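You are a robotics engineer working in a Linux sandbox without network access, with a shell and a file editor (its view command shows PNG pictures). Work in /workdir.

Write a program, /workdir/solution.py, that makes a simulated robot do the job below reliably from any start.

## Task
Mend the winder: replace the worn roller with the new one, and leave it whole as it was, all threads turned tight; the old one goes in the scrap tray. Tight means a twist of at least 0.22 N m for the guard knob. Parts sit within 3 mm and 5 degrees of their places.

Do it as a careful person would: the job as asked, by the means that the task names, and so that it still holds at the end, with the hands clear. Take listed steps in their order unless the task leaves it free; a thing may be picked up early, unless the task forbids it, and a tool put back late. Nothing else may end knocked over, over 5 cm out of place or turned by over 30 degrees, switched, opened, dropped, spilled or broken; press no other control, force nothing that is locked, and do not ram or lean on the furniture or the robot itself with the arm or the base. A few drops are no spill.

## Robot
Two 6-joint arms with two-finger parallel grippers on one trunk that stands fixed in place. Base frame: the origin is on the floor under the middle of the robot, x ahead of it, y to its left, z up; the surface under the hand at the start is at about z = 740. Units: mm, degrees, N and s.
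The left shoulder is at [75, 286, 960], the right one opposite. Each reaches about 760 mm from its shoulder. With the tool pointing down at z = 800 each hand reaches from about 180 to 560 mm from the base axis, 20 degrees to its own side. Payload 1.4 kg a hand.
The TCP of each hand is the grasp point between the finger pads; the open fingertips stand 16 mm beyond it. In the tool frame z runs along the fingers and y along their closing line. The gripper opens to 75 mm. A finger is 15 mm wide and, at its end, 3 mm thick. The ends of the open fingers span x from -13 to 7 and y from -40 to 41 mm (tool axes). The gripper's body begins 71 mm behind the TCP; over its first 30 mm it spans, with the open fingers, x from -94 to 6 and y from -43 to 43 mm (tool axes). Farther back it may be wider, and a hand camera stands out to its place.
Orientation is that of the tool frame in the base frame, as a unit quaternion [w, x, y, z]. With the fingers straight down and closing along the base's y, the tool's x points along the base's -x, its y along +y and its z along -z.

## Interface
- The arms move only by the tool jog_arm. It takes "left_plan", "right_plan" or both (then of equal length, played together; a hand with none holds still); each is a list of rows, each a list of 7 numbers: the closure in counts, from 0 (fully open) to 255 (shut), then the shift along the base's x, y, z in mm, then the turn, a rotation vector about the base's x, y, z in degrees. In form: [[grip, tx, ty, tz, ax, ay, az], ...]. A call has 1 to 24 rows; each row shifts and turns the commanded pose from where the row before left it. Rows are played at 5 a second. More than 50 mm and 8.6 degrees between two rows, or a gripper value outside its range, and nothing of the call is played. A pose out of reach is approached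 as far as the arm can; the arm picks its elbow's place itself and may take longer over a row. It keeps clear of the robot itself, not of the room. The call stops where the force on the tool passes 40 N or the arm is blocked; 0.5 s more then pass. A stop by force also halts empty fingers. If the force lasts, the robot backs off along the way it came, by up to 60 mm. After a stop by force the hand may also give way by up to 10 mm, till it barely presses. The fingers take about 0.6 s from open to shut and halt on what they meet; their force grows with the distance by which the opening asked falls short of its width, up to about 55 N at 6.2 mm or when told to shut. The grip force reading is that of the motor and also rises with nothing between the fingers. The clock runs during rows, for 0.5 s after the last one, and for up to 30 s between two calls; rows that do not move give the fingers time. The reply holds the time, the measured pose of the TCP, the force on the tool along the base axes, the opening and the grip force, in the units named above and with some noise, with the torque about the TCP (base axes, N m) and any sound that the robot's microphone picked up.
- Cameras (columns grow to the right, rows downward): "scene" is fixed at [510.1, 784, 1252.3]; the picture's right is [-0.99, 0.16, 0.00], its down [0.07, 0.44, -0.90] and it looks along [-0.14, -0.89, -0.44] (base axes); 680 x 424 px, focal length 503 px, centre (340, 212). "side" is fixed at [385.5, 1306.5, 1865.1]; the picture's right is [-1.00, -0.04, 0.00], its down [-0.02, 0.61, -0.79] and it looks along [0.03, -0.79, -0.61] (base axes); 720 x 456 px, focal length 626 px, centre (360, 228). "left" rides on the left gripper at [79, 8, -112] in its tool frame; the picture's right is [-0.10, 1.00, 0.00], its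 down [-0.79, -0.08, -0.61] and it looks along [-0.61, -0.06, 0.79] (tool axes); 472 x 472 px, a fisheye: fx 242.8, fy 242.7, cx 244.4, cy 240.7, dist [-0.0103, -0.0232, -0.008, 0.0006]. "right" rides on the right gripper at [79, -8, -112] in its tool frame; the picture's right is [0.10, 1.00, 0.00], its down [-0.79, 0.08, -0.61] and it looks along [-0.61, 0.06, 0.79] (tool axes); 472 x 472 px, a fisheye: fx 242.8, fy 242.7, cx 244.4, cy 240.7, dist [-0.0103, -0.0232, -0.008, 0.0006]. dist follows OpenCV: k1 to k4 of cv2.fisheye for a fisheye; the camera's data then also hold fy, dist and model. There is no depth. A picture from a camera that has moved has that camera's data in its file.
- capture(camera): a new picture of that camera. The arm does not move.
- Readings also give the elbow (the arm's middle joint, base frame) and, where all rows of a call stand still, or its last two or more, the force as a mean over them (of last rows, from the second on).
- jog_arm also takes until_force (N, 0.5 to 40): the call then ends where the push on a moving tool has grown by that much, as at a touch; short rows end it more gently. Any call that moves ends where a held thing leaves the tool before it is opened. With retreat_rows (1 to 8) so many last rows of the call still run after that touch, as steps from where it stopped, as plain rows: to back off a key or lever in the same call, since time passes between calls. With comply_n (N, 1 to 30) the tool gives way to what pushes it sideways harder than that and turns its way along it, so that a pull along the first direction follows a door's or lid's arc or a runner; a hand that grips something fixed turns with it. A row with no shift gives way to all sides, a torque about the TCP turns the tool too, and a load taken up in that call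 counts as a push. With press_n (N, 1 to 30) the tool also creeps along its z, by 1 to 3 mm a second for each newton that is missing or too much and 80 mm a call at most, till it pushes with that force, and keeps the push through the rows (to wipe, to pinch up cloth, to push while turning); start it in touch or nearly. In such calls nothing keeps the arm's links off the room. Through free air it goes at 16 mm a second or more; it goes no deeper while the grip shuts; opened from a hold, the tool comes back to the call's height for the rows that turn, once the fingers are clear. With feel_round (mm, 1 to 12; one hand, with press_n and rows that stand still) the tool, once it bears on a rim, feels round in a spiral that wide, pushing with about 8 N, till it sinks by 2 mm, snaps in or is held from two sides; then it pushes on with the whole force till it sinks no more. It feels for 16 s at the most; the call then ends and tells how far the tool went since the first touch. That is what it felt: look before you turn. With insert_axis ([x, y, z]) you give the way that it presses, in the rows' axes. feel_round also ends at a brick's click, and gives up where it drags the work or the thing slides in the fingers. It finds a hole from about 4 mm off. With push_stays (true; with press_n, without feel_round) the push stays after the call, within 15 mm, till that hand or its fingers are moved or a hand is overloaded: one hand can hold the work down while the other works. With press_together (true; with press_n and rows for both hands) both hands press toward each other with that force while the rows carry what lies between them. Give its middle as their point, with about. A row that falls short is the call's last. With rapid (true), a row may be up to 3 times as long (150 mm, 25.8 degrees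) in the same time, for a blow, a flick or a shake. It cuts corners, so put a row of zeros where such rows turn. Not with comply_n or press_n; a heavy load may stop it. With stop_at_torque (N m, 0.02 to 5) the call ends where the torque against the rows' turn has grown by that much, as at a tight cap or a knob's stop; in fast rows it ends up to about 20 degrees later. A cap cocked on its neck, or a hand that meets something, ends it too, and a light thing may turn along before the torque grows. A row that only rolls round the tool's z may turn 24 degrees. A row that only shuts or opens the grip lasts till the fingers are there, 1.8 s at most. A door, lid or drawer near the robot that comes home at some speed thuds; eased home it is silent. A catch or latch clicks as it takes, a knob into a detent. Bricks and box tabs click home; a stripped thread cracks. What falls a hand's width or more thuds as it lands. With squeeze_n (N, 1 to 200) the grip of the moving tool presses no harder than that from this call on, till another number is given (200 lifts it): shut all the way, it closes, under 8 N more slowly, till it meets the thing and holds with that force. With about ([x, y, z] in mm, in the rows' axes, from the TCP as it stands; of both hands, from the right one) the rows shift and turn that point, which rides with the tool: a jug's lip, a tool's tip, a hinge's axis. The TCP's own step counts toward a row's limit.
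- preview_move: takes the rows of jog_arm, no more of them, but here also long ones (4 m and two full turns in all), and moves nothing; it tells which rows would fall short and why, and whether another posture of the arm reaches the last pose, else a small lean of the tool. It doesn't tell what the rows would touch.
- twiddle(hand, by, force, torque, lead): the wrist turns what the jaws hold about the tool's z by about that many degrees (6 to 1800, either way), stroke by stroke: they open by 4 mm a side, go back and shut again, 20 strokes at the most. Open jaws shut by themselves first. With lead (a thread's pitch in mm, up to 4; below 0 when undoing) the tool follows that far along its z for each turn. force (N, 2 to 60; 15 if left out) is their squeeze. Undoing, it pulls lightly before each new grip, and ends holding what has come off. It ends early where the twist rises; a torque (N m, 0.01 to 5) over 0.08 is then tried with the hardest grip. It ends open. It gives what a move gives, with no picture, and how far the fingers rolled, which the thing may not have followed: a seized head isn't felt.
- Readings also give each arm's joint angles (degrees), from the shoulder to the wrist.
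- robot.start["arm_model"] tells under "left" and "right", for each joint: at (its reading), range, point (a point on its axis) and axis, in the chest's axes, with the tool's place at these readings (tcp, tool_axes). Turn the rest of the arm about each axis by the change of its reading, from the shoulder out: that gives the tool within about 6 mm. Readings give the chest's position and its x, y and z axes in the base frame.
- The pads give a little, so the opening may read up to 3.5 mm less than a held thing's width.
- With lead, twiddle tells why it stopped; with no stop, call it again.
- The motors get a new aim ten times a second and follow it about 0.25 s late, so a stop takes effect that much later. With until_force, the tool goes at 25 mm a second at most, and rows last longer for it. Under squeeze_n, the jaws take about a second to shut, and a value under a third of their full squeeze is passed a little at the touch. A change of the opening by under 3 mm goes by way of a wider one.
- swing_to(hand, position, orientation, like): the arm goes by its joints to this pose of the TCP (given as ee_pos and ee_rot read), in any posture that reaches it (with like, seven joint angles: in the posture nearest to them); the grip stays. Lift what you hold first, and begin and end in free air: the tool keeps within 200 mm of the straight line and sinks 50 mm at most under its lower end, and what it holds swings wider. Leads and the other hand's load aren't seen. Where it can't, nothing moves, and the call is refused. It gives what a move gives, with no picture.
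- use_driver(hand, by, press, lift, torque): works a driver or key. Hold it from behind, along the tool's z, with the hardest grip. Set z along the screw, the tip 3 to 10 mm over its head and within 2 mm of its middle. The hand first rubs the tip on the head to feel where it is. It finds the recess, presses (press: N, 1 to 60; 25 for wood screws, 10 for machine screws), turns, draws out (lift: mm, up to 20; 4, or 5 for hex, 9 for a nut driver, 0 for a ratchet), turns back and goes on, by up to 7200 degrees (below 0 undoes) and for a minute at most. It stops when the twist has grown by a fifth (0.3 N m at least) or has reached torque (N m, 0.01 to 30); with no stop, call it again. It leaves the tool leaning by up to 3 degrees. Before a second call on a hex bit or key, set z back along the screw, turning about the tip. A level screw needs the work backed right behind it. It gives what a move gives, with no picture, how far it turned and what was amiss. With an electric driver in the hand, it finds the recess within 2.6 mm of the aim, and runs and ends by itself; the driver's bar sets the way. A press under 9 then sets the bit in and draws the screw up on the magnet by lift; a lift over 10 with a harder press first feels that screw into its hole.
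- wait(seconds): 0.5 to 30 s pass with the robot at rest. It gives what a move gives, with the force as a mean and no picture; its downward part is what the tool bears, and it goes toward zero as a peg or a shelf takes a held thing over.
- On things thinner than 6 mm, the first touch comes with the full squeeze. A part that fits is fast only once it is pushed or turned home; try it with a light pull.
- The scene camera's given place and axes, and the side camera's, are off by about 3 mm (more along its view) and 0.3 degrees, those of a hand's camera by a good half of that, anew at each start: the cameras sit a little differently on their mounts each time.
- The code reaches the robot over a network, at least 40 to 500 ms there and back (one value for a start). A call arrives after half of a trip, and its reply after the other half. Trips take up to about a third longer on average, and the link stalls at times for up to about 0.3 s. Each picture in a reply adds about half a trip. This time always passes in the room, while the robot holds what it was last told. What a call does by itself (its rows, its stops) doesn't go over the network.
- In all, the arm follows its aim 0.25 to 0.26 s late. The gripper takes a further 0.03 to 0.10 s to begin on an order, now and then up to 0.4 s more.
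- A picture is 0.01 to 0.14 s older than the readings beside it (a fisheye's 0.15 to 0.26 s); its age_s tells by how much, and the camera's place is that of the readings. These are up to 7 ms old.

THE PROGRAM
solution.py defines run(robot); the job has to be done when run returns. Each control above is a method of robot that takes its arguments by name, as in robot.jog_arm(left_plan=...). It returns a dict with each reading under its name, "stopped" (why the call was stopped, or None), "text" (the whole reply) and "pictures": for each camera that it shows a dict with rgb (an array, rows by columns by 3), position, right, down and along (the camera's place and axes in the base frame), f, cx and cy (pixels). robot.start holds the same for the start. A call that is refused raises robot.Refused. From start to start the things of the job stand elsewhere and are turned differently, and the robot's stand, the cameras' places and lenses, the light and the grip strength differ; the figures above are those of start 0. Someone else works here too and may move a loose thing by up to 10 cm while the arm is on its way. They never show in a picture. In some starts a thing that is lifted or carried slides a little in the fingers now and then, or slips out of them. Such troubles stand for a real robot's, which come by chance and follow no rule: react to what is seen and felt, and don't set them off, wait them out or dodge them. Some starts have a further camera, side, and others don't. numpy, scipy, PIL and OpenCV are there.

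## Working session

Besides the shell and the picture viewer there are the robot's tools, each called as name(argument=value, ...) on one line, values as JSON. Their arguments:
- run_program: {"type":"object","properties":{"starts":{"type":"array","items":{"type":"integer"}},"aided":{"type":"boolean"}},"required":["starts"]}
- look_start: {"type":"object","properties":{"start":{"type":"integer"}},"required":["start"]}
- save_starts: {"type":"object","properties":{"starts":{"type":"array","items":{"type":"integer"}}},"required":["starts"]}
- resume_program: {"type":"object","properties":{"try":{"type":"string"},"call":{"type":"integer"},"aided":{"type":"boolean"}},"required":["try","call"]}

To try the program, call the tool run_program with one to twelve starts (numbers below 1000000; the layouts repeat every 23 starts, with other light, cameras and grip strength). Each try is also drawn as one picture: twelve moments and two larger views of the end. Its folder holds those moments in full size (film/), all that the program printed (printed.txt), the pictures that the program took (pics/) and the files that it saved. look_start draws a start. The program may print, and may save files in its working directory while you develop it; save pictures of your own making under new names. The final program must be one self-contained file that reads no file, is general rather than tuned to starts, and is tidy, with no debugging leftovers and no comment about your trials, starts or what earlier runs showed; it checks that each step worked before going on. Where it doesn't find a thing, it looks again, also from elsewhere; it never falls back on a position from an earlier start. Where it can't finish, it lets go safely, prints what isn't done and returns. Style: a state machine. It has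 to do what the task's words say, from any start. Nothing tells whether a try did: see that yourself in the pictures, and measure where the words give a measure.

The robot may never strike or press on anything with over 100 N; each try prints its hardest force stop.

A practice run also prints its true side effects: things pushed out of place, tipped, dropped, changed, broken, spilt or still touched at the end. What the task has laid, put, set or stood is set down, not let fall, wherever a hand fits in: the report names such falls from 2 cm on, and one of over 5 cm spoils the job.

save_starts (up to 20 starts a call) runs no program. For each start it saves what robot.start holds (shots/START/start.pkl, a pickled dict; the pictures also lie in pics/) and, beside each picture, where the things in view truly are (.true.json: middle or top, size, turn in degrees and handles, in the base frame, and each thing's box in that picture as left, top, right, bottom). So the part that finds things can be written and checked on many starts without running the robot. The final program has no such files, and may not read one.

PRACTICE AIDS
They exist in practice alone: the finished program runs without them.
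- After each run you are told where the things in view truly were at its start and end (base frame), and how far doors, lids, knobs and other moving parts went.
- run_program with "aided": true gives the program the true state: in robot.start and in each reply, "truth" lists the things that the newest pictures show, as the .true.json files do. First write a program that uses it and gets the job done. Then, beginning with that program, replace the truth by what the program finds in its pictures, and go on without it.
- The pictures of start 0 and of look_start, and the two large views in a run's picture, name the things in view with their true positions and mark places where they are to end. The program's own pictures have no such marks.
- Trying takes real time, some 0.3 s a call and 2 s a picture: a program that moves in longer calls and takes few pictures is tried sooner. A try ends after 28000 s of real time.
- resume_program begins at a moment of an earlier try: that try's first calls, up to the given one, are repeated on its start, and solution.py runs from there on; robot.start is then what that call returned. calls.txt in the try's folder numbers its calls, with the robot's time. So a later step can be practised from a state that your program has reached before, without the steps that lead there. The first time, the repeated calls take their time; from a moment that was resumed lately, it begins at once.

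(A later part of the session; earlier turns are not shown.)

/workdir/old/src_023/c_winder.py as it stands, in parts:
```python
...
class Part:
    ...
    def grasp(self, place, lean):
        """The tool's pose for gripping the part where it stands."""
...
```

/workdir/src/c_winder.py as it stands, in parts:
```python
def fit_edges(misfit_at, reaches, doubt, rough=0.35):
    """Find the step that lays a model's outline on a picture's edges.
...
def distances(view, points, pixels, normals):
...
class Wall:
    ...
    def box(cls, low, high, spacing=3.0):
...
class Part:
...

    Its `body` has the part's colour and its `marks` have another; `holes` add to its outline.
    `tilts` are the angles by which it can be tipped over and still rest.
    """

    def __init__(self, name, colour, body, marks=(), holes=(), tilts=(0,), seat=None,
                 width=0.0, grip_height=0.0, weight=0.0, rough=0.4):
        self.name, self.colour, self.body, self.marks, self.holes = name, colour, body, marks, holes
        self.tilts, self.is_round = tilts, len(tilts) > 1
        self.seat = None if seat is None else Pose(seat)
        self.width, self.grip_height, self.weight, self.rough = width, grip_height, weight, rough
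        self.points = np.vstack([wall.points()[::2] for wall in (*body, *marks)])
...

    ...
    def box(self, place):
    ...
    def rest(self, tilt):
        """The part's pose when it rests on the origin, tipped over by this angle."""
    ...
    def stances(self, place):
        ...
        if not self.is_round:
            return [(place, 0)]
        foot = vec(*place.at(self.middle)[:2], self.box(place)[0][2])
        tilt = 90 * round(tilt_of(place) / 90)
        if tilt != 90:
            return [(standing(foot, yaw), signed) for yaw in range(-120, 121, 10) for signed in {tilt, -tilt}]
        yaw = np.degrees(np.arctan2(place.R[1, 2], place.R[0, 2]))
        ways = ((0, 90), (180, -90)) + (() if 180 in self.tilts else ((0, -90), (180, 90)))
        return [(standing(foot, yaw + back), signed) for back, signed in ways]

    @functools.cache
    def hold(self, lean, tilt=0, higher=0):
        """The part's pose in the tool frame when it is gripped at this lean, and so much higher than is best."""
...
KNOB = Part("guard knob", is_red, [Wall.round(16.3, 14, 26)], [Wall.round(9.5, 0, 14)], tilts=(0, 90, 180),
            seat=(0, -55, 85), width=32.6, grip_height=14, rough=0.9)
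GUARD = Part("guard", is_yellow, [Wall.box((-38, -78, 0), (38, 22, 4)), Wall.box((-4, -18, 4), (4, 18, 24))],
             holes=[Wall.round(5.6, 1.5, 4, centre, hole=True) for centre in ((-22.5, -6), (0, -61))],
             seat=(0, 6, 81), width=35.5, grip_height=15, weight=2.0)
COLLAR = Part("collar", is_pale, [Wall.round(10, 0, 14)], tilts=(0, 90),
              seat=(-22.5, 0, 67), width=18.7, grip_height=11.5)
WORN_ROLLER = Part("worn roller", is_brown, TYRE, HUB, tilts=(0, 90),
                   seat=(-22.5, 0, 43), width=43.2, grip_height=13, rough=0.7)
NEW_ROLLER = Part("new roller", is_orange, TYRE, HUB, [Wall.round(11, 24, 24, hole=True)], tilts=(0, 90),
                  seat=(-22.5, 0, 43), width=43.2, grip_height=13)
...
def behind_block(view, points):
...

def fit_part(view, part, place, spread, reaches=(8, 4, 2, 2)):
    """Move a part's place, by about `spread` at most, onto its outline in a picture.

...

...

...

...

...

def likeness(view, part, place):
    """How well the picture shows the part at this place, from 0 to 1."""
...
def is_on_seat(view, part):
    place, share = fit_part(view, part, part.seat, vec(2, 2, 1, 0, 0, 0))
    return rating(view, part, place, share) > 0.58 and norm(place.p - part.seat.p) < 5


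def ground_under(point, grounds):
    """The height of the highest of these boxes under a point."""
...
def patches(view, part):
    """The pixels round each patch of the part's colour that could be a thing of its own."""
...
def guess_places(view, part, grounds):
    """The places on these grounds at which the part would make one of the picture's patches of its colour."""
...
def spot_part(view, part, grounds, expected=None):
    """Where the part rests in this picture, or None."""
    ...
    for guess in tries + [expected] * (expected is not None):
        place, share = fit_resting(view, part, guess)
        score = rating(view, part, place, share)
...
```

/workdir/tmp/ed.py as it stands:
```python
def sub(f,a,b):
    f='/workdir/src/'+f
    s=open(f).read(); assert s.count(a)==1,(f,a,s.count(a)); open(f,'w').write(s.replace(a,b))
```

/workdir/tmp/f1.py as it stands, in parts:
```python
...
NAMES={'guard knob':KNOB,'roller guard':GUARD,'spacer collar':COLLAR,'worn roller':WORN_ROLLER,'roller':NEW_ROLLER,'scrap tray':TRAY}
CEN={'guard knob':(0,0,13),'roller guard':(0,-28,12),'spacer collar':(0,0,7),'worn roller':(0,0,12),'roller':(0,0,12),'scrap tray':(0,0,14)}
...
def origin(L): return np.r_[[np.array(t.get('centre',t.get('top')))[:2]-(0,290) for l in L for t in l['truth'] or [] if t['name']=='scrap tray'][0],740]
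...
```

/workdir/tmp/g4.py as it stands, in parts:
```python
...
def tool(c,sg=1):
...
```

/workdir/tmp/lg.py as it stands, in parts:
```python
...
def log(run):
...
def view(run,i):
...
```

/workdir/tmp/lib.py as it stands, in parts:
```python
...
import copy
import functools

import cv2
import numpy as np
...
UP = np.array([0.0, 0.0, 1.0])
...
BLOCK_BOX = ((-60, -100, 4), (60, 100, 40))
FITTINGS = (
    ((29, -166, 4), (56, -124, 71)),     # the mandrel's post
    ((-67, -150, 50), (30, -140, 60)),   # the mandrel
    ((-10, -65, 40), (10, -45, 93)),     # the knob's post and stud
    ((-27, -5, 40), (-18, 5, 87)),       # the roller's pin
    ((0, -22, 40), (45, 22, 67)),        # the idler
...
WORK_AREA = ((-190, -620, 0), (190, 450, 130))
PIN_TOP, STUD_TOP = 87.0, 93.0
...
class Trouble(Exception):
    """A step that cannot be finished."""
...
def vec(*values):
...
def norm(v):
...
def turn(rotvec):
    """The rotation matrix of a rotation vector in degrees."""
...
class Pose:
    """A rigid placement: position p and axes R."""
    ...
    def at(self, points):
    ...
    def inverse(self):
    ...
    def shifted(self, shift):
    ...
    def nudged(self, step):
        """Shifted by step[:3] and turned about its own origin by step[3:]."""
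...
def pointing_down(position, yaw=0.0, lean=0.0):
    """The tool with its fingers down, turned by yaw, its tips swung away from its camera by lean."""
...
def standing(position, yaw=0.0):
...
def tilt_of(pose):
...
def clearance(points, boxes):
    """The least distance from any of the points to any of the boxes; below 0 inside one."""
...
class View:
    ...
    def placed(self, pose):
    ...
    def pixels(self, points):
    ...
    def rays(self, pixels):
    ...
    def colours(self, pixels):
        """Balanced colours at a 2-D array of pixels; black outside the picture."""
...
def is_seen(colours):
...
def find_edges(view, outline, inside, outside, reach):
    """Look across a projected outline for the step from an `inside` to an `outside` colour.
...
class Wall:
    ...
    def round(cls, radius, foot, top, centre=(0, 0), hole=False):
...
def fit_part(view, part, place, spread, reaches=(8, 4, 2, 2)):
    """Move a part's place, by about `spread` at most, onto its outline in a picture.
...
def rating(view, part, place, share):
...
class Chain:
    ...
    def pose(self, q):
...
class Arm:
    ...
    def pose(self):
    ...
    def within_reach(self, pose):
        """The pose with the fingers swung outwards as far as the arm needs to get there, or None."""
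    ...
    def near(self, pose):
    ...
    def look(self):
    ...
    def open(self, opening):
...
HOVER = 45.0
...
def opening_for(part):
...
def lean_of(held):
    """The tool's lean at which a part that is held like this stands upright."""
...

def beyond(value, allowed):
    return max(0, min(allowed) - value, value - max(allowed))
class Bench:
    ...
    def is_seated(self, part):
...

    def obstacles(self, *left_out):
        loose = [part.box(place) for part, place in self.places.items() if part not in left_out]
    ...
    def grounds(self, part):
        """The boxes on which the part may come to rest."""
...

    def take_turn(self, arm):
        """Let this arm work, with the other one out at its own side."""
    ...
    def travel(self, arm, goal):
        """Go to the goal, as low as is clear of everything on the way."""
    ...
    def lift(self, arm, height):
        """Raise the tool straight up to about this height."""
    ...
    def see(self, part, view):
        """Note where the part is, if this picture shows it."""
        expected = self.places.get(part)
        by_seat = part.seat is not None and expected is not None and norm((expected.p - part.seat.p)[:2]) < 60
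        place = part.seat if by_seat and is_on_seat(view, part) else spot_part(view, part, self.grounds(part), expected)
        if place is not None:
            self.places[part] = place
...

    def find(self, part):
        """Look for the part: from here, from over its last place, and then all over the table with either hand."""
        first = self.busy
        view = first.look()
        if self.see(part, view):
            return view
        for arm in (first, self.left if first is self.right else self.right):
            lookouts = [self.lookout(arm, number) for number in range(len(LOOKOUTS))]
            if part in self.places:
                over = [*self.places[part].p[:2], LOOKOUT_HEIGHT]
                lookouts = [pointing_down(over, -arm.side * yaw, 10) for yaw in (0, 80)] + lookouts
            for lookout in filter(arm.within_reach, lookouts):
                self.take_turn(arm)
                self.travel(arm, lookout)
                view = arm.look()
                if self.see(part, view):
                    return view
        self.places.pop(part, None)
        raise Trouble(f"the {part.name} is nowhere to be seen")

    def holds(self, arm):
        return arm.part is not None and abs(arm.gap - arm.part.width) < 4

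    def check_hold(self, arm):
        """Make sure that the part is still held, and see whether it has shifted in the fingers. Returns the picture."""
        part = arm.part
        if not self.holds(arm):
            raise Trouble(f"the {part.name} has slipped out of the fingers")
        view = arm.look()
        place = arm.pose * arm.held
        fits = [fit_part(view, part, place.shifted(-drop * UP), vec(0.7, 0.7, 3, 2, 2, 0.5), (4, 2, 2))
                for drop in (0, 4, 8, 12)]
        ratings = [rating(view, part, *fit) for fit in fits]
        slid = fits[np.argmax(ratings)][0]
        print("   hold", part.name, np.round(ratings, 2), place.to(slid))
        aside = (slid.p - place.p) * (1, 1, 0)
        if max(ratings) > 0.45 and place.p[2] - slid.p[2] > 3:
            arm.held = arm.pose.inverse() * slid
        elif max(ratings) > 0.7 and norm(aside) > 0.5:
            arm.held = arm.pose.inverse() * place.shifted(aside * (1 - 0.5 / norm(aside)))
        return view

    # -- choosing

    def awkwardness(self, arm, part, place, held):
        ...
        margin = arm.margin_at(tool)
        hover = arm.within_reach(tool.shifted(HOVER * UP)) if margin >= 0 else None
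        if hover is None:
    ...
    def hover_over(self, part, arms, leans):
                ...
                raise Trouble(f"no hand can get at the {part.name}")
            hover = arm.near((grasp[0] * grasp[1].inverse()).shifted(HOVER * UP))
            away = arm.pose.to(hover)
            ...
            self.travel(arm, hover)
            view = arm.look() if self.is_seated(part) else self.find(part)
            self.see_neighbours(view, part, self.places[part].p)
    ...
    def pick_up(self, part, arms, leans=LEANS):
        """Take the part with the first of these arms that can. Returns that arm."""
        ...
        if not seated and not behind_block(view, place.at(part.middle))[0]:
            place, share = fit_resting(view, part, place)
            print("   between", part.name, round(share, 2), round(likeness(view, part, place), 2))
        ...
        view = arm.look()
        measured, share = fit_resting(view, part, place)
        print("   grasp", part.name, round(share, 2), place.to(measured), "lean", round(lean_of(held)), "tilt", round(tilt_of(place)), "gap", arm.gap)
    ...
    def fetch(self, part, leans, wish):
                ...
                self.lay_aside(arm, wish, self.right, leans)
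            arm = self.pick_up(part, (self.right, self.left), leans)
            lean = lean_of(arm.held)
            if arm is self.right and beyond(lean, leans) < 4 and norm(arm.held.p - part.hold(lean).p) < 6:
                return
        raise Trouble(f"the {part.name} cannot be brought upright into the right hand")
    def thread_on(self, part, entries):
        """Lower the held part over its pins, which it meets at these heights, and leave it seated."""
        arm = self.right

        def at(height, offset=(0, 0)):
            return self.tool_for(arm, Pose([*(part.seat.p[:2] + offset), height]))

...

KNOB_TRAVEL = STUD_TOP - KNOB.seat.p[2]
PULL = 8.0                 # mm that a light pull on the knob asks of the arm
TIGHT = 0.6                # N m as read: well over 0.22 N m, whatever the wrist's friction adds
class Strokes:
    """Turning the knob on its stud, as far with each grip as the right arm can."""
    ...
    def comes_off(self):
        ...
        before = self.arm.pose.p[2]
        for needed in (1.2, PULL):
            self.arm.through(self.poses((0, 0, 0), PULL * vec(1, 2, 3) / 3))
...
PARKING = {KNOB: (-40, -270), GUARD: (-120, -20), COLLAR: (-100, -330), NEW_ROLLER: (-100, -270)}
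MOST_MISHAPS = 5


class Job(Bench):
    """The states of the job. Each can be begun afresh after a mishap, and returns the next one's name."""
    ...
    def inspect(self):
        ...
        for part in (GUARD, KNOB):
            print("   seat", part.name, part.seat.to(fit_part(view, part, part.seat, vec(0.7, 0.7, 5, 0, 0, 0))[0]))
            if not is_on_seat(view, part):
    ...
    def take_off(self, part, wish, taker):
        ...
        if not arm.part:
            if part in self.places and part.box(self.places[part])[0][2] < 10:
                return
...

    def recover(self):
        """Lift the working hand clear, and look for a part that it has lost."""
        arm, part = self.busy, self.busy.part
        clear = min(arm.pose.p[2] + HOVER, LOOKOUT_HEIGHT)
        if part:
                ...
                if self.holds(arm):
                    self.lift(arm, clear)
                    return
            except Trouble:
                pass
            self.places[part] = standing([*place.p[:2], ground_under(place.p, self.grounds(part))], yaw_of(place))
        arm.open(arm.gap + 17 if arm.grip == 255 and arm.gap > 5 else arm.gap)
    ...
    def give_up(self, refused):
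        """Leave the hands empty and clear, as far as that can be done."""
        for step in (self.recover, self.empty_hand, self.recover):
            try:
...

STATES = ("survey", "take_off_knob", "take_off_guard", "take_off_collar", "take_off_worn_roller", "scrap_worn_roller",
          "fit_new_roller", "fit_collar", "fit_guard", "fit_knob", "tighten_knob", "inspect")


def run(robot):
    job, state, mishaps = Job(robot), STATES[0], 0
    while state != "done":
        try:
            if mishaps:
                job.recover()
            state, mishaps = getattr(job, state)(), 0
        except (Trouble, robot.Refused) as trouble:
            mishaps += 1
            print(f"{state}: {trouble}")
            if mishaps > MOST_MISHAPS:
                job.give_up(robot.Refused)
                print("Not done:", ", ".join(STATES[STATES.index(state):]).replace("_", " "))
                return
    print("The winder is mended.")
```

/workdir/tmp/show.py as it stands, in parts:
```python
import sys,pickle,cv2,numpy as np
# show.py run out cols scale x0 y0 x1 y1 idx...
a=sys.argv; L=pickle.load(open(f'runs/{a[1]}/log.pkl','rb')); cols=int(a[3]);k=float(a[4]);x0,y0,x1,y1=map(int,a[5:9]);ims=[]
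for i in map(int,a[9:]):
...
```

```bash
cd /workdir && python3 tmp/show.py 028_start38 tmp/o.png 4 1.6 110 60 370 310 58 59 60 63 65 66 68 69; cat tmp/f1.py; cat tmp/f2.py; cat tmp/p1.py
```

```text
from lg import *
import sys,glob,time,os
from multiprocessing import Pool
NAMES={'guard knob':KNOB,'roller guard':GUARD,'spacer collar':COLLAR,'worn roller':WORN_ROLLER,'roller':NEW_ROLLER,'scrap tray':TRAY}
CEN={'guard knob':(0,0,13),'roller guard':(0,-28,12),'spacer collar':(0,0,7),'worn roller':(0,0,12),'roller':(0,0,12),'scrap tray':(0,0,14)}
G=(TABLE_BOX,PLATE_BOX,BLOCK_BOX)
def origin(L): return np.r_[[np.array(t.get('centre',t.get('top')))[:2]-(0,290) for l in L for t in l['truth'] or [] if t['name']=='scrap tray'][0],740]
def one(run):
    L=log(run); out=[]
    if not L or not L[0]['truth']: return out
    o=origin(L)
    for i,l in enumerate(L):
        v=view(run,i)
        for name,part in NAMES.items():
            if ONLY and name not in ONLY: continue
            if l['part']==part.name: continue
            T=[(np.array(t['centre'])-o,t['tilt']) for t in l['truth'] if t['name']==name and 'centre' in t]
            T=[t for t in T if norm(t[0]-(22.5,0,74))>3]
            t=T[0] if T else None
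            if t is not None and part.seat is not None and norm((t[0]-part.seat.at(CEN[name]))*(1,1,.3))<5: SEAT.append((run,i,name,likeness(v,part,part.seat))); continue
            if t is None and not any(q['name']==name and 'centre' in q and norm(np.array(q['centre'])-o-(22.5,0,74))>3 and (part.seat is None or norm((np.array(q['centre'])-o-part.seat.at(CEN[name]))*(1,1,.3))>5) for m in L[:i] for q in m['truth']): continue
            t0=time.time(); p=spot_part(v,part,G); dt=time.time()-t0
            t=T[0] if T else None
            seated=t is not None and part.seat is not None and norm((t[0]-part.seat.at(CEN[name]))*(1,1,.3))<5
            seat=likeness(v,part,part.seat) if part.seat is not None else 0
            px=v.pixels(t[0]) if t else None
            out.append(dict(run=run,i=i,name=name,true=t,seated=seated,seat=seat,dist=norm(v.pose.p-t[0]) if t else 0,px=px,sd=norm(v.pose.p-(0,0,80)),tool=l['tp'],
                found=None if p is None else (p.at(CEN[name]),tilt_of(p),likeness(v,part,p)),dt=dt,tag=l['tag'],vis=is_seen(v.colours(v.pixels(t[0]+part.points-CEN[name])[None])).mean() if t else 0,share=p and fit_resting(v,part,p)[1]))
    return out
SEAT=[]
ONLY=sys.argv[2:]
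if __name__=='__main__':
    runs=[os.path.basename(r) for pat in sys.argv[1].split(',') for r in sorted(glob.glob(f'/workdir/runs/{pat}*'))]
    with Pool(os.cpu_count()) as P: R=sum(P.map(one,runs),[])
    pickle.dump(R,open('f1.pkl','wb'))
from lg import *
R=pickle.load(open('f1.pkl','rb'))
for name in sorted({r['name'] for r in R}):
    Q=[r for r in R if r['name']==name]
    good=[r for r in Q if r['found'] and r['true'] and norm(r['found'][0]-r['true'][0])<20]
    fp=[r for r in Q if r['found'] and not any(r is g for g in good)]
    miss=[r for r in Q if not r['found'] and r['true'] and not r['seated'] and r['dist']<330 and r['vis']>0.9]
    f=(lambda a:min(a,180-a)) if name!='guard knob' else (lambda a:a)
    wrong=[r for r in good if r['dist']<200 and r['vis']>0.9 and abs(f(r['found'][1])-f(r['true'][1]))>20]
    near=[r for r in good if r['dist']<200 and r['vis']>0.9]
    print(name,len(Q),'good',len(good),'fp',len(fp),'miss',len(miss),'wrong tilt',len(wrong),'dt max %.2f'%max(r['dt'] for r in Q),'like near',np.percentile([r['found'][2] for r in near] or [0],[0,10,50]),'share',np.percentile([r['share'] for r in near] or [0],[0,10,50]),'err',np.percentile([norm(r['found'][0]-r['true'][0]) for r in near] or [0],[50,90,100]))
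    for tag,X in (('fp',sorted(fp,key=lambda r:-r['found'][2])),('miss',miss),('wrong',wrong)):
        for r in X[:6]: print('   ',tag,r['run'],r['i'],r['tag'][:22],'true',r['true'] and (r['true'][0],r['true'][1]),'d %.0f'%r['dist'],'found',r['found'] and (r['found'][0].round(),round(r['found'][1]),round(r['found'][2],2),round(r['share'],2)))
from lg import *
import json,glob,time,sys
class Rob:
    def __init__(s,st): s.start=st
    def swing_to(s,**k): return s.start
def things(s):
    T={}
    for f in glob.glob(f'../shots/{s}/pics/*.true.json'):
        for t in json.load(open(f))['things']:
            if 'centre' in t: T[t['name']]=t
    return T
def job_for(s):
    st=pickle.load(open(f'../shots/{s}/start.pkl','rb')); T=things(s)
    O=(np.array(T['worn roller']['centre'])+T['idler wheel']['centre'])/2; O[2]=740
    J=Job(Rob(st))
    for a in (J.left,J.right): a.refer_to(Pose(O))
    J.places[TRAY]=Pose([0,290,0]); J.places[NEW_ROLLER]=Pose(np.array(T['roller']['centre'])-O-(0,0,12))
    return J,O
class Done(Exception): pass
def aside(J,arm,part,wish,taker,leans=LEANS):
    out=[]
    def stop(arm,place): out.append(place); raise Done
    J.carry_over=stop
    try: J.lay_aside(arm,wish,taker,leans)
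    except Done: pass
    J.places[part]=out[0]; t=J.tool_for(arm,out[0]); arm.part=None
    return f'{out[0].p[:2].round().astype(int)}y{yaw_of(t):.0f}'+(f't{tilt_of(out[0]):.0f}' if tilt_of(out[0])>1 else '')
def grab(J,part,arms,leans):
    for arm in arms:
        c,g=J.best_grasp(arm,part,J.places[part],leans)
        if g:
            arm.part,arm.held=part,g[1]; del J.places[part]
            return arm,f'{arm.hand[0]}:y{yaw_of(g[0]*g[1].inverse()):.0f}l{lean_of(g[1]):.0f}c{c:.0f}'
    raise Trouble('no grasp '+part.name)
def fetch(J,part,leans):
    o=''
    for _ in range(6):
        arm,t=grab(J,part,(J.right,J.left),leans); o+=t
        if arm is J.right and beyond(lean_of(arm.held),leans)<4: arm.part=None; return o
        o+='>'+aside(J,arm,part,PARKING[part],J.right,leans)+'>'
        p=J.places[part]; tilt=90*round(tilt_of(p)/90); st=part.stances(p)[0][0]
        J.places[part]=standing([*st.p[:2],0],yaw_of(st))*part.rest(tilt)
    return o+' FAIL'
if __name__=='__main__':
  import builtins; P=print
  for s in range(23):
    J,O=job_for(s); t0=time.time(); o=[f'{s} {O[:2].astype(int)} {J.places[NEW_ROLLER].p[:2].astype(int)}']
    builtins.print=lambda *a,**k:None
    try:
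        S=Strokes(J.right); o.append(f'S{S.low},{S.high},{S.lean}')
        J.right.part,J.right.held=KNOB,KNOB.hold(S.lean); del J.places[KNOB]
        o.append('K'+aside(J,J.right,KNOB,PARKING[KNOB],J.right))
        for part in (GUARD,COLLAR,WORN_ROLLER):
            a,t=grab(J,part,(J.right,),J.leans_for_seat(part))
            o.append(part.name[0].upper()+t[4:]+aside(J,a,part,PARKING.get(part,J.right.base().at([350,0,0])[:2]),J.left if part is WORN_ROLLER else J.right))
        a,t=grab(J,WORN_ROLLER,(J.left,),LEANS); p=J.best_place(a,[(0,vec(0,290,4))],lambda p:0); o.append(t+f' tray y{yaw_of(p):.0f} t{tilt_of(p):.0f}'); a.part=None
        for part in (NEW_ROLLER,COLLAR,GUARD): o.append(fetch(J,part,J.leans_for_seat(part))); J.places[part]=part.seat
        o.append(fetch(J,KNOB,[S.lean]))
    except Trouble as e: o.append('!!'+str(e))
    builtins.print=P
    print(*o,f'{time.time()-t0:.1f}s',sep='|')
```

View /workdir/tmp/o.png

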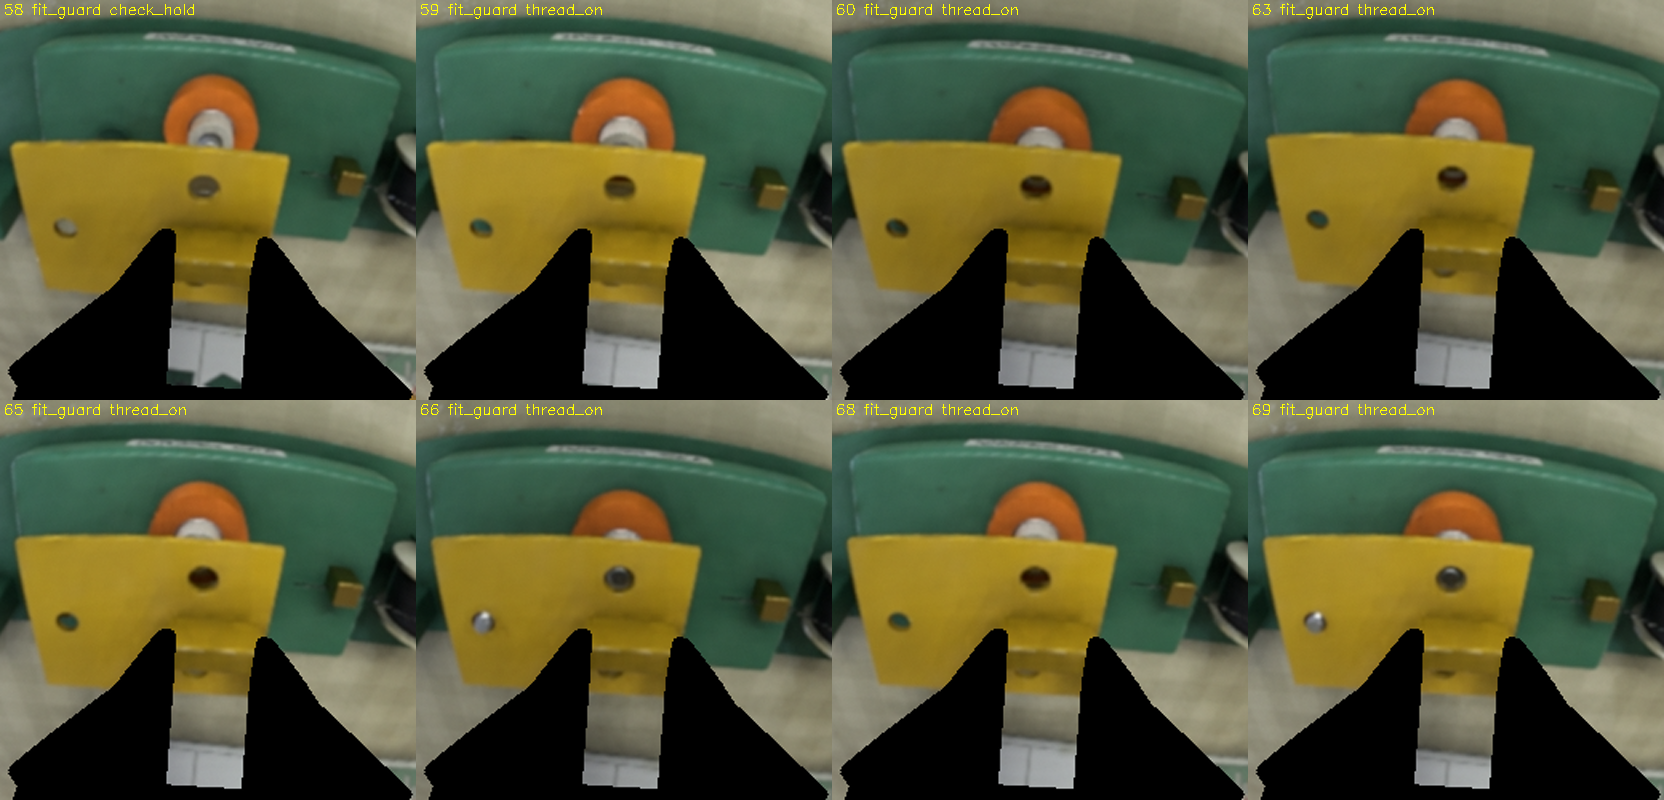

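```bash
cd /workdir && cp -r src old/src_028 && cat src/[a-x]_*.py > tmp/lib.py && cd tmp && cat > g1.py <<'E'
from f1 import *
def one(run):
    L=log(run); out=[]
    if not L or not L[0]['truth']: return out
    o=origin(L)
    for i,l in enumerate(L):
        if l['hand']!='right' or l['tp'][2]<105 or l['tp'][2]>180 or norm(l['tp'][:2])>90 or l['part']: continue
        v=view(run,i)
        seated={}
        for name,part in NAMES.items():
            if part.seat is None: continue
            seated[name]=[np.array(t['centre'])-o-part.seat.at(CEN[name]) for t in l['truth'] if t['name']==name and norm((np.array(t['centre'])-o-part.seat.at(CEN[name]))*(1,1,.3))<5]
        for name,part in NAMES.items():
            if part.seat is None: continue
            if seated['roller guard'] and name in('spacer collar','roller','worn roller'): continue
            if 'take' in l['tag'].split()[-1]: continue
            place,share=fit_part(v,part,part.seat,vec(2,2,1,0,0,0))
            out.append((name,bool(seated[name]),rating(v,part,place,share),place.p-part.seat.p,run,i,l['tag'],seated[name]))
    return out
if __name__=='__main__':
    runs=[os.path.basename(r) for pat in ('024','028') for r in sorted(glob.glob(f'/workdir/runs/{pat}*'))]
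    with Pool(2) as P: R=sum(P.map(one,runs),[])
    for name in NAMES:
        for s in (True,False):
            Q=sorted([r for r in R if r[0]==name and r[1]==s],key=lambda r:r[2]*(1 if s else -1))
            if Q:
                print(name,s,len(Q),np.percentile([r[2] for r in Q],[0,10,50,90,100]),'max dev',np.abs([r[3] for r in Q]).max(0))
                for r in Q[:3]: print('    ',round(r[2],2),*r[3:])
E
python3 g1.py
```

```text
guard knob True 63 [0.84 0.86 0.89 0.9  0.91] max dev [1.61 1.56 0.87]
     0.84 [-1.16 -0.27 -0.6 ] 028_start23 5 take_off_knob reach_for_knob [array([0., 0., 0.])]
     0.84 [-0.79 -1.2  -0.59] 024_start22 71 inspect inspect [array([0., 0., 0.])]
     0.85 [-0.51 -0.42 -0.23] 028_start23 68 inspect inspect [array([0., 0., 0.])]
guard knob False 153 [0.   0.   0.02 0.04 0.12] max dev [0. 0. 0.]
     0.12 [0. 0. 0.] 024_start11 43 fit_new_roller find []
     0.1 [0. 0. 0.] 028_start35 44 fit_new_roller find []
     0.1 [0. 0. 0.] 028_start37 50 fit_new_roller find []
roller guard True 143 [0.65 0.68 0.83 0.87 0.89] max dev [1.71 1.54 1.68]
     0.65 [-0.77  0.41  0.97] 028_start38 80 inspect inspect [array([0., 0., 0.])]
     0.66 [-1.5   0.22  1.2 ] 028_start27 4 take_off_knob reach_for_knob [array([0., 0., 0.])]
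     0.67 [-1.71  0.58  1.35] 028_start27 5 take_off_knob reach_for_knob [array([0., 0., 0.])]
roller guard False 73 [0.   0.   0.01 0.04 0.04] max dev [3.24 3.59 0.63]
     0.04 [ 0.8  -2.53  0.08] 028_start32 50 fit_collar find []
     0.04 [1.21 2.34 0.21] 024_start22 50 fit_collar find []
     0.04 [ 0.73 -0.16  0.12] 028_start28 50 fit_collar find []
spacer collar True 42 [0.56 0.64 0.8  0.85 0.88] max dev [0.96 1.14 0.93]
     0.56 [ 0.6  -0.11  0.15] 028_start35 52 fit_collar find [array([0.5, 0. , 0. ])]
     0.57 [ 0.76  0.27 -0.14] 028_start35 51 fit_collar find [array([0.5, 0. , 0. ])]
     0.6 [ 0.47  0.09 -0.12] 028_start35 58 fit_collar find [array([0.5, 0. , 0. ])]
spacer collar False 31 [0.07 0.18 0.31 0.5  0.6 ] max dev [2.32 1.57 0.58]
     0.6 [-2.11  0.05 -0.4 ] 024_start21 28 take_off_worn_roller hover_over []
     0.6 [-1.28  0.63 -0.32] 024_start4 24 take_off_worn_roller hover_over []
     0.52 [-1.93  0.12 -0.42] 028_start26 25 take_off_worn_roller hover_over []
worn roller True 32 [0.59 0.6  0.66 0.72 0.75] max dev [4.19 0.94 0.81]
     0.59 [ 3.28 -0.06 -0.19] 028_start33 19 take_off_collar hover_over [array([0.5, 0. , 0. ])]
     0.6 [4.19 0.22 0.24] 024_start4 18 take_off_collar hover_over [array([0.5, 0. , 0. ])]
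     0.6 [-0.17 -0.17 -0.51] 024_start1 18 take_off_collar hover_over [array([0.5, 0. , 0. ])]
worn roller False 41 [0.05 0.07 0.1  0.13 0.13] max dev [0. 0. 0.]
     0.13 [0. 0. 0.] 024_start2 51 fit_collar find []
     0.13 [0. 0. 0.] 028_start36 51 fit_collar find []
     0.13 [0. 0. 0.] 028_start23 50 fit_collar find []
roller True 40 [0.67 0.71 0.8  0.88 0.89] max dev [1.18 0.95 0.99]
     0.67 [ 0.03 -0.42 -0.6 ] 028_start35 52 fit_collar find [array([-0.5,  0. ,  0. ])]
     0.68 [-0.05 -0.07 -0.55] 028_start35 51 fit_collar find [array([-0.5,  0. ,  0. ])]
     0.68 [-0.08 -0.29 -0.54] 028_start35 58 fit_collar find [array([-0.5,  0. ,  0. ])]
roller False 33 [0.06 0.12 0.13 0.14 0.14] max dev [0. 0. 0.]
     0.14 [0. 0. 0.] 028_start40 18 take_off_collar hover_over []
     0.14 [0. 0. 0.] 028_start38 18 take_off_collar hover_over []
     0.14 [0. 0. 0.] 024_start2 18 take_off_collar hover_over []
```

```bash
cd /workdir/tmp && sed -i 's/out.append((name,bool(seated\[name\]),rating(v,part,place,share),/w=part.body[0]; c=v.colours(v.pixels(place.at(w.rim-2*w.away+w.top*UP))[None])[0]; rim=part.colour(c).sum()\/max(is_seen(c).sum(),1)\n            out.append((name,bool(seated[name]),rim,/' g1.py && python3 g1.py
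```

```text
guard knob True 63 [0.93 1.   1.   1.   1.  ] max dev [1.61 1.56 0.87]
     0.93 [-0.34 -0.08 -0.24] 028_start26 70 inspect inspect [array([0., 0., 0.])]
     0.98 [-0.71 -0.3  -0.32] 028_start33 72 inspect inspect [array([0., 0., 0.])]
     1.0 [-1.19 -0.17 -0.43] 024_start1 4 take_off_knob reach_for_knob [array([0., 0., 0.])]
guard knob False 153 [0. 0. 0. 0. 0.] max dev [0. 0. 0.]
     0.0 [0. 0. 0.] 024_start1 12 take_off_guard hover_over []
     0.0 [0. 0. 0.] 024_start1 13 take_off_guard pick_up []
     0.0 [0. 0. 0.] 024_start1 18 take_off_collar hover_over []
roller guard True 143 [0.8  0.85 1.   1.   1.  ] max dev [1.71 1.54 1.68]
     0.8 [-0.45  0.06  0.8 ] 024_start4 5 take_off_knob reach_for_knob [array([0., 0., 0.])]
     0.8 [-1.5   0.22  1.2 ] 028_start27 4 take_off_knob reach_for_knob [array([0., 0., 0.])]
     0.81 [-1.71  0.58  1.35] 028_start27 5 take_off_knob reach_for_knob [array([0., 0., 0.])]
roller guard False 73 [0.   0.   0.   0.02 0.03] max dev [3.24 3.59 0.63]
     0.03 [ 1.04 -0.16  0.23] 028_start37 50 fit_new_roller find []
     0.03 [1.21 2.34 0.21] 024_start22 50 fit_collar find []
     0.03 [2.86 1.27 0.41] 028_start26 52 fit_collar find []
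spacer collar True 42 [0.77 0.93 1.   1.   1.  ] max dev [0.96 1.14 0.93]
     0.77 [ 0.47  0.09 -0.12] 028_start35 58 fit_collar find [array([0.5, 0. , 0. ])]
     0.82 [ 0.76  0.27 -0.14] 028_start35 51 fit_collar find [array([0.5, 0. , 0. ])]
     0.89 [-0.95 -0.01  0.  ] 028_start38 53 fit_collar find [array([-0.5,  0. ,  0. ])]
spacer collar False 31 [0.   0.   0.16 0.41 0.55] max dev [2.32 1.57 0.58]
     0.55 [-1.28  0.63 -0.32] 024_start4 24 take_off_worn_roller hover_over []
     0.45 [-2.11  0.05 -0.4 ] 024_start21 28 take_off_worn_roller hover_over []
     0.41 [-1.73  0.29 -0.37] 024_start1 24 take_off_worn_roller hover_over []
worn roller True 32 [0.46 0.51 0.74 0.93 1.  ] max dev [4.19 0.94 0.81]
     0.46 [4.19 0.22 0.24] 024_start4 18 take_off_collar hover_over [array([0.5, 0. , 0. ])]
     0.49 [ 3.28 -0.06 -0.19] 028_start33 19 take_off_collar hover_over [array([0.5, 0. , 0. ])]
     0.5 [ 1.46 -0.34 -0.69] 028_start38 18 take_off_collar hover_over [array([-0.5,  0. ,  0. ])]
worn roller False 41 [0.   0.   0.   0.   0.04] max dev [0. 0. 0.]
     0.04 [0. 0. 0.] 028_start26 45 fit_new_roller find []
     0.04 [0. 0. 0.] 028_start33 44 fit_new_roller find []
     0.01 [0. 0. 0.] 028_start35 52 fit_collar find []
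roller True 40 [0.84 0.85 1.   1.   1.  ] max dev [1.18 0.95 0.99]
     0.84 [-0.05 -0.07 -0.55] 028_start35 51 fit_collar find [array([-0.5,  0. ,  0. ])]
     0.84 [ 0.03 -0.42 -0.6 ] 028_start35 52 fit_collar find [array([-0.5,  0. ,  0. ])]
     0.84 [-0.08 -0.29 -0.54] 028_start35 58 fit_collar find [array([-0.5,  0. ,  0. ])]
roller False 33 [0. 0. 0. 0. 0.] max dev [0. 0. 0.]
     0.0 [0. 0. 0.] 024_start1 18 take_off_collar hover_over []
     0.0 [0. 0. 0.] 024_start1 24 take_off_worn_roller hover_over []
     0.0 [0. 0. 0.] 024_start11 18 take_off_collar hover_over []
```

```bash
cd /workdir/tmp && cat > m1.py <<'E'
from ed import sub
sub('a_head.py','import functools\n','import functools\nimport itertools\n')
c='c_winder.py'
sub(c,'''    `tilts` are the angles by which it can be tipped over and still rest.
''','''    `tilts` are the angles by which it can be tipped over and still rest; `play` is how far it can rise on its seat.
''')
sub(c,'''tilts=(0,), seat=None,
''','''tilts=(0,), seat=None, play=0.0,
''')
sub(c,'''        self.seat = None if seat is None else Pose(seat)
''','''        self.seat, self.play = None if seat is None else Pose(seat), play
''')
sub(c,'''seat=(0, -55, 85), width''','''seat=(0, -55, 85), play=8, width''')
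sub(c,'''        foot = vec(*place.at(self.middle)[:2], self.box(place)[0][2])
        tilt = 90 * round(tilt_of(place) / 90)
        if tilt != 90:
            return [(standing(foot, yaw), signed) for yaw in range(-120, 121, 10) for signed in {tilt, -tilt}]
        yaw = np.degrees(np.arctan2(place.R[1, 2], place.R[0, 2]))
        ways = ((0, 90), (180, -90)) + (() if 180 in self.tilts else ((0, -90), (180, 90)))
        return [(standing(foot, yaw + back), signed) for back, signed in ways]
''','''        tilt, heading = 5 * round(tilt_of(place) / 5), np.degrees(np.arctan2(place.R[1, 2], place.R[0, 2]))
        if tilt > 90 and 180 not in self.tilts:
            tilt, heading = 180 - tilt, heading + 180
        level, ways = 180 * (tilt > 90), []
        if abs(tilt - level) <= 25:
            ways += [(yaw, signed) for yaw in range(-120, 121, 10) for signed in {level, -level}]
        if abs(tilt - level) > 10:
            ways += [(heading, tilt), (heading + 180, -tilt)]
        if tilt > 45 and 180 not in self.tilts:
            ways += [(heading, tilt - 180), (heading + 180, 180 - tilt)]
        return [(standing(place.at(self.middle) - self.rest(signed).at(self.middle), yaw), signed)
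                for yaw, signed in ways]

    def attitudes(self):
        """Axes, some 25 degrees apart, in which the part may lie when it leans on something."""
        if self.is_round:
            return [turn([0, 0, heading]) @ turn([0, tilt, 0]) for tilt in np.arange(0, self.tilts[-1] + 1, 22.5)
                    for heading in np.arange(0, 360, 25 / max(np.sin(np.radians(tilt)), 0.01))]
        return [turn([x, y, 0]) @ turn([0, 0, yaw]) for x in (-25, 0, 25) for y in (-50, -25, 0, 25, 50)
                for yaw in range(0, 360, 20)]
''')
a=open('../src/'+c).read()
i=a.index('def fit_part('); j=a.index('def likeness(')
a=a[:i]+'''def in_sight(view, points):
    return is_seen(view.colours(view.pixels(points)[None]))[0] & ~behind_block(view, points)


def fit_part(views, part, place, spread, reaches=(8, 4, 2, 2)):
    """Move a part's place, by about `spread` at most, onto its outline in these pictures.

    Returns the better place, and the share of the outline in sight that agrees with it.
    """
    def seen_from(view, step):
        return view.placed(place.nudged(step).inverse() * view.pose)

    def outline_in(view, step):
        outline = part.outline(seen_from(view, step).pose.p)
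        return outline, in_sight(view, place.nudged(step).at(outline[0]))

    def edges_in(view, step, reach):
        outline, shown = outline_in(view, step)
        shown |= not shown.any()
        return find_edges(seen_from(view, step), [column[shown] for column in outline], part.colour,
                          lambda colours: is_seen(colours) & ~part.colour(colours), reach)

    def misfit_at(step, reach):
        found = [(view, edges_in(view, step, reach)) for view in views]
        return lambda trial: np.concatenate([distances(seen_from(view, trial), *edges) for view, edges in found])

    step, _, agreeing = fit_edges(misfit_at, reaches, np.diag(np.square(spread) + 1e-4), part.rough)
    shown = np.concatenate([outline_in(view, step)[1] for view in views])
    return place.nudged(step), agreeing / max(shown.sum(), 0.5 * shown.size)


def fit_resting(views, part, place):
    """The part's place, slid over its ground onto its outline in these pictures."""
    can_turn = not part.is_round or 45 < tilt_of(place) < 135
    return fit_part(views, part, place, vec(10, 10, 0, 0, 0, 10 * can_turn))


'''+a[j:]
open('../src/'+c,'w').write(a)
sub(c,'''    place, share = fit_part(view, part, part.seat, vec(2, 2, 1, 0, 0, 0))
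    return rating(view, part, place, share) > 0.58 and norm(place.p - part.seat.p) < 5
''','''    seat, wall = part.seat.shifted(part.play / 2 * UP), part.body[0]
    place, share = fit_part([view], part, seat, vec(2, 2, 1 + part.play / 2, 0, 0, 0))
    top = view.colours(view.pixels(place.at(wall.rim - 2 * wall.away + wall.top * UP))[None])
    coloured = part.colour(top).sum() / max(is_seen(top).sum(), 1)
    return rating(view, part, place, share) + coloured > 1.24 and norm(place.p - seat.p) < 5 + part.play / 2
''')
sub(c,'place, share = fit_resting(view, part, guess)','place, share = fit_resting([view], part, guess)')
a=open('../src/'+c).read().rstrip('\n')+'''


def crossings(views, part):
    """The points at which patches of the part's colour in two of the pictures could be one thing."""
    sights = [(view.pose.p, view.rays(pixels.mean(axis=0))) for view in views for pixels in patches(view, part)]
    points = []
    for (eye, ray), (other_eye, other_ray) in itertools.combinations(sights, 2):
        lengths = np.linalg.lstsq(np.c_[ray, -other_ray], other_eye - eye, rcond=None)[0]
        ends = vec(eye + lengths[0] * ray, other_eye + lengths[1] * other_ray)
        point = ends.mean(axis=0)
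        if norm(ends[0] - ends[1]) < 10 and clearance(ends, [WORK_AREA]) < 0 < clearance(ends, (BLOCK_BOX,) + FITTINGS):
            points += [point] * all(norm(point - other) > 5 for other in points)
    return points


def place_from(views, part, grounds):
    """Where the part is in pictures from several sides, whatever it may lean on; or None."""
    def showing(place):
        shown = [view for view in views if in_sight(view, place.at(part.points)).mean() > 0.6]
        return shown * (len(shown) > 1)

    def likely(places, count):
        return sorted(places, key=lambda place: -sum(likeness(view, part, place) for view in views))[:count]

    def score(place):
        return np.mean([rating(view, part, *fit_part([view], part, place, np.ones(6), (3, 2)))
                        for view in showing(place)] or [0])

    level = [fit_resting(views, part, place)[0]
             for view in views for place in likely(guess_places(view, part, grounds), 3)]
    leaning = likely((Pose(point - axes @ part.middle, axes)
                      for point in crossings(views, part) for axes in part.attitudes()), 8)
    leaning = [fit_part(views, part, place, np.full(6, 12), (10, 8, 6, 4, 4, 3))[0] for place in leaning]
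    scored = [(score(place) + 0.04, place) for place in level] + [(score(place), place) for place in leaning]
    print("   placed", [(round(s, 2), p.at(part.middle).round(), round(tilt_of(p))) for s, p in (max(scored[:len(level)] or [(0, Pose(UP))], key=lambda x: x[0]), max(scored[len(level):] or [(0, Pose(UP))], key=lambda x: x[0]))])
    return max([(0.5, None)] + scored, key=lambda pair: pair[0])[1]

'''
open('../src/'+c,'w').write(a)

e='e_bench.py'
sub(e,'''def beyond(value, allowed):''','''def hovering(tool):
    """The tool drawn back upwards, as steeply as keeps a part between its fingers."""
    way = UP - tool.R[2, 1] * tool.R[:, 1]
    return tool.shifted(HOVER * way / norm(way))


def beyond(value, allowed):''')
sub(e,'''    def obstacles(self, *left_out):''','''    def is_by_seat(self, part):
        return part in self.places and part.seat is not None and norm((self.places[part].p - part.seat.p)[:2]) < 60

    def is_askew(self, part):
        """Whether the part was last seen leaning on something."""
        place = self.places.get(part)
        if place is None or place is part.seat:
            return False
        height = part.box(place)[0][2] - ground_under(place.at(part.middle), self.grounds(part))
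        return abs(height) > 4.5 or min(abs(tilt_of(place) - tilt) for tilt in part.tilts) > 1

    def obstacles(self, *left_out):''')
sub(e,'''        expected = self.places.get(part)
        by_seat = part.seat is not None and expected is not None and norm((expected.p - part.seat.p)[:2]) < 60
        place = part.seat if by_seat and is_on_seat(view, part) else spot_part(view, part, self.grounds(part), expected)
''','''        seated = self.is_by_seat(part) and is_on_seat(view, part)
        place = part.seat if seated else spot_part(view, part, self.grounds(part), self.places.get(part))
''')
sub(e,'''    def find(self, part):
        """Look for the part: from here, from over its last place, and then all over the table with either hand."""
        first = self.busy
        view = first.look()
        if self.see(part, view):
            return view
        for arm in (first, self.left if first is self.right else self.right):
''','''    def sightings(self, part):
        """Pictures of the part: from here, from over its last place, and from all over the table with either hand."""
        view = self.busy.look()
        if self.see(part, view):
            yield view
        for arm in self.arms():
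''')
sub(e,'''                if self.see(part, view):
                    return view
        self.places.pop(part, None)
        raise Trouble(f"the {part.name} is nowhere to be seen")
''','''                if self.see(part, view):
                    yield view
        self.places.pop(part, None)
        raise Trouble(f"the {part.name} is nowhere to be seen")

    def find(self, part):
        return next(self.sightings(part))

    def views_round(self, point):
        """Pictures of the point from several sides."""
        views = []
        for arm in self.arms():
            lookouts = [pointing_down([*point[:2], max(point[2] + 70, 130)], -arm.side * yaw, 10) for yaw in (80, 10, -60)]
            for lookout in filter(arm.within_reach, lookouts * (len(views) < 2)):
                self.take_turn(arm)
                self.travel(arm, lookout)
                views.append(arm.look())
        return views

    def examine(self, part):
        """Note how the part rests about its supposed place. Returns whether it is there."""
        for _ in range(3):
            point = self.places[part].at(part.middle)
            views = self.views_round(point)
            seated = self.is_by_seat(part) and sum(is_on_seat(view, part) for view in views) > 1
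            place = part.seat if seated else place_from(views, part, self.grounds(part))
            if place is None:
                return False
            self.places[part] = place
            if norm((place.at(part.middle) - point)[:2]) < 60:
                break
        return True

    def track_down(self, part):
        """Find a part that may have fallen, and may lie anyhow."""
        sightings = self.sightings(part)
        while part not in self.places or not self.examine(part):
            next(sightings)
''')
sub(e,'''    def take_turn(self, arm):''','''    def arms(self):
        return (self.left, self.right) if self.busy is self.left else (self.right, self.left)

    def take_turn(self, arm):''')
sub(e,'fit_part(view, part, place.shifted(-drop * UP)','fit_part([view], part, place.shifted(-drop * UP)')
sub(e,'arm.within_reach(tool.shifted(HOVER * UP))','arm.within_reach(hovering(tool))')
sub(e,'arm.near((grasp[0] * grasp[1].inverse()).shifted(HOVER * UP))','arm.near(hovering(grasp[0] * grasp[1].inverse()))')
sub(e,'view = arm.look() if self.is_seated(part) else self.find(part)','view = arm.look() if self.is_seated(part) or self.is_askew(part) else self.find(part)')
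sub(e,'place, share = fit_resting(view, part, place)','place, share = fit_resting([view], part, place)')
sub(e,'measured, share = fit_resting(view, part, place)','measured, share = fit_resting([view], part, place)')
sub(e,'''            arm = self.pick_up(part, (self.right, self.left), leans)
            lean = lean_of(arm.held)
            if arm is self.right and beyond(lean, leans) < 4 and norm(arm.held.p - part.hold(lean).p) < 6:
''','''            level = not self.is_askew(part)
            arm = self.pick_up(part, (self.right, self.left), leans)
            lean = lean_of(arm.held)
            if level and arm is self.right and beyond(lean, leans) < 4 and norm(arm.held.p - part.hold(lean).p) < 6:
''')
f='f_job.py'
sub(f,'''KNOB_TRAVEL = STUD_TOP - KNOB.seat.p[2]
''','''KNOB_TRAVEL = KNOB.play
''')
sub(f,'for needed in (1.2, PULL):','for needed in (1.2, 2.5, 7):')
sub(f,'fit_part(view, part, part.seat, vec(0.7','fit_part([view], part, part.seat, vec(0.7')
sub(f,'''        arm = self.right
        strokes = Strokes(arm) if arm.grip''','''        arm = self.right
        if not self.is_seated(KNOB):
            return "fit_knob"
        strokes = Strokes(arm) if arm.grip''')
sub(f,'if part in self.places and part.box(self.places[part])[0][2] < 10:','if part in self.places and part.box(self.places[part])[0][2] < 2 and not self.is_askew(part):')
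sub(f,'''    def recover(self):
        """Lift the working hand clear, and look for a part that it has lost."""
        arm, part = self.busy, self.busy.part
''','''    def recover(self, part):
        """Lift the working hand clear; unless it still holds the part in question, see where that is."""
        self.back_off()
        if part and not self.busy.part:
            self.track_down(part)

    def back_off(self):
        arm, part = self.busy, self.busy.part
''')
sub(f,'''        self.lift(arm, clear)
        if part:
            arm.open(opening_for(part))
            self.find(part)
''','''        self.lift(arm, clear)
        arm.open(max(arm.gap, 50))
''')
sub(f,'(self.recover, self.empty_hand, self.recover)','(self.back_off, self.empty_hand, self.back_off)')
sub(f,'''STATES = ("survey", "take_off_knob", "take_off_guard", "take_off_collar", "take_off_worn_roller", "scrap_worn_roller",
          "fit_new_roller", "fit_collar", "fit_guard", "fit_knob", "tighten_knob", "inspect")
''','''STATES = {    # in their order, each with the part that it handles
    "survey": None, "take_off_knob": KNOB, "take_off_guard": GUARD, "take_off_collar": COLLAR,
    "take_off_worn_roller": WORN_ROLLER, "scrap_worn_roller": WORN_ROLLER, "fit_new_roller": NEW_ROLLER,
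    "fit_collar": COLLAR, "fit_guard": GUARD, "fit_knob": KNOB, "tighten_knob": KNOB, "inspect": None,
}
''')
a=open('../src/'+f).read()
a=a[:a.index('def run(robot)')]+'''def run(robot):
    job, state, mishaps = Job(robot), "survey", 0
    for _ in range(MOST_STEPS):
        try:
            if mishaps:
                job.recover(STATES[state])
            state, mishaps = getattr(job, state)(), 0
        except (Trouble, robot.Refused) as trouble:
            mishaps += 1
            print(f"{state}: {trouble}")
        if state == "done":
            print("The winder is mended.")
            return
        if mishaps > MOST_MISHAPS:
            break
    job.give_up(robot.Refused)
    states = list(STATES)
    print("Not done:", ", ".join(states[states.index(state):]).replace("_", " "))
'''
open('../src/'+f,'w').write(a)
sub(f,'MOST_MISHAPS = 5\n','MOST_MISHAPS, MOST_STEPS = 5, 40    # in one state, and in all\n')
E
python3 m1.py && cd .. && cat src/[a-x]_*.py > tmp/lib.py && cd tmp && python3 p1.py | cut -c1-250 | head -8
```

```text
0 [435 -50] [ -46 -284]|S-60,120,0|K[  20 -270]y-0|G0l5c1[-120  -80]y-0|C0l-0c0[-100 -330]y-30|W0l-0c0[-120   40]y90|l:y-0l10c2 tray y-0 t0|r:y10l-0c0|r:y10l-0c0|r:y-0l5c1|r:y10l-0c0|3.4s
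1 [ 485 -100] [ -73 -341]|S-60,120,0|K[ -40 -270]y-0|G0l5c1[-120  -80]y-0|C0l-0c0[  20 -330]y-0|W0l-0c0[-120  100]y90|l:y-0l10c2 tray y-0 t0|r:y-0l-0c0|r:y10l-0c0|r:y-0l5c1|r:y10l-0c0|3.8s
2 [ 435 -100] [ -57 -288]|S-60,120,0|K[  20 -270]y-0|G0l-0c0[-120  -80]y-0|C0l-0c0[-100 -390]y-0|W0l-0c0[-120  100]y90|l:y-0l10c2 tray y-0 t0|r:y10l-0c0|r:y10l-0c0|r:y-0l5c1|r:y10l-0c0|3.0s
3 [ 435 -150] [  44 -326]|S-60,120,0|K[ -40 -270]y-0|G0l-0c0[-120  -80]y-0|C0l-0c0[-100 -330]y-0|W0l-0c0[-120  160]y75|l:y-0l10c2 tray y-0 t0|r:y-0l10c2|r:y10l-0c0|r:y-0l5c1|r:y10l-0c0|1.0s
4 [ 485 -100] [97 69]|S-60,120,0|K[ -40 -270]y-0|G0l5c1[-120  -80]y-0|C0l-0c0[-100 -330]y-0|W0l-0c0[-120  100]y90|l:y-0l10c2 tray y-0 t0|r:y-0l30c16|r:y10l-0c0|r:y-0l5c1|r:y10l-0c0|2.3s
5 [ 485 -100] [ -34 -310]|S-60,120,0|K[  20 -270]y-0|G0l5c1[-120  -80]y-0|C0l-0c0[-100 -390]y-0|W0l-0c0[-120  100]y90|l:y-0l10c2 tray y-0 t0|r:y30l-0c1|r:y10l-0c0|r:y-0l5c1|r:y10l-0c0|2.3s
6 [ 485 -150] [-131 -277]|S-60,120,0|K[ -40 -270]y-0|G0l5c1[-120  -80]y-0|C0l-0c0[-100 -330]y-30|W0l-0c0[-120  160]y75|l:y-0l10c2 tray y-0 t0|r:y10l-0c1|r:y10l-0c0|r:y-0l5c1|r:y10l-0c0|1.3s
7 [ 485 -150] [ -32 -275]|S-60,120,0|K[-100 -330]y-15|G0l5c1[-120  -80]y-0|C0l-0c0[-100 -390]y-0|W0l-0c0[-120  160]y75|l:y-0l10c2 tray y-0 t0|r:y10l-0c0|r:y10l-0c0|r:y-0l5c1|r:y10l-0c0|2.1s
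```

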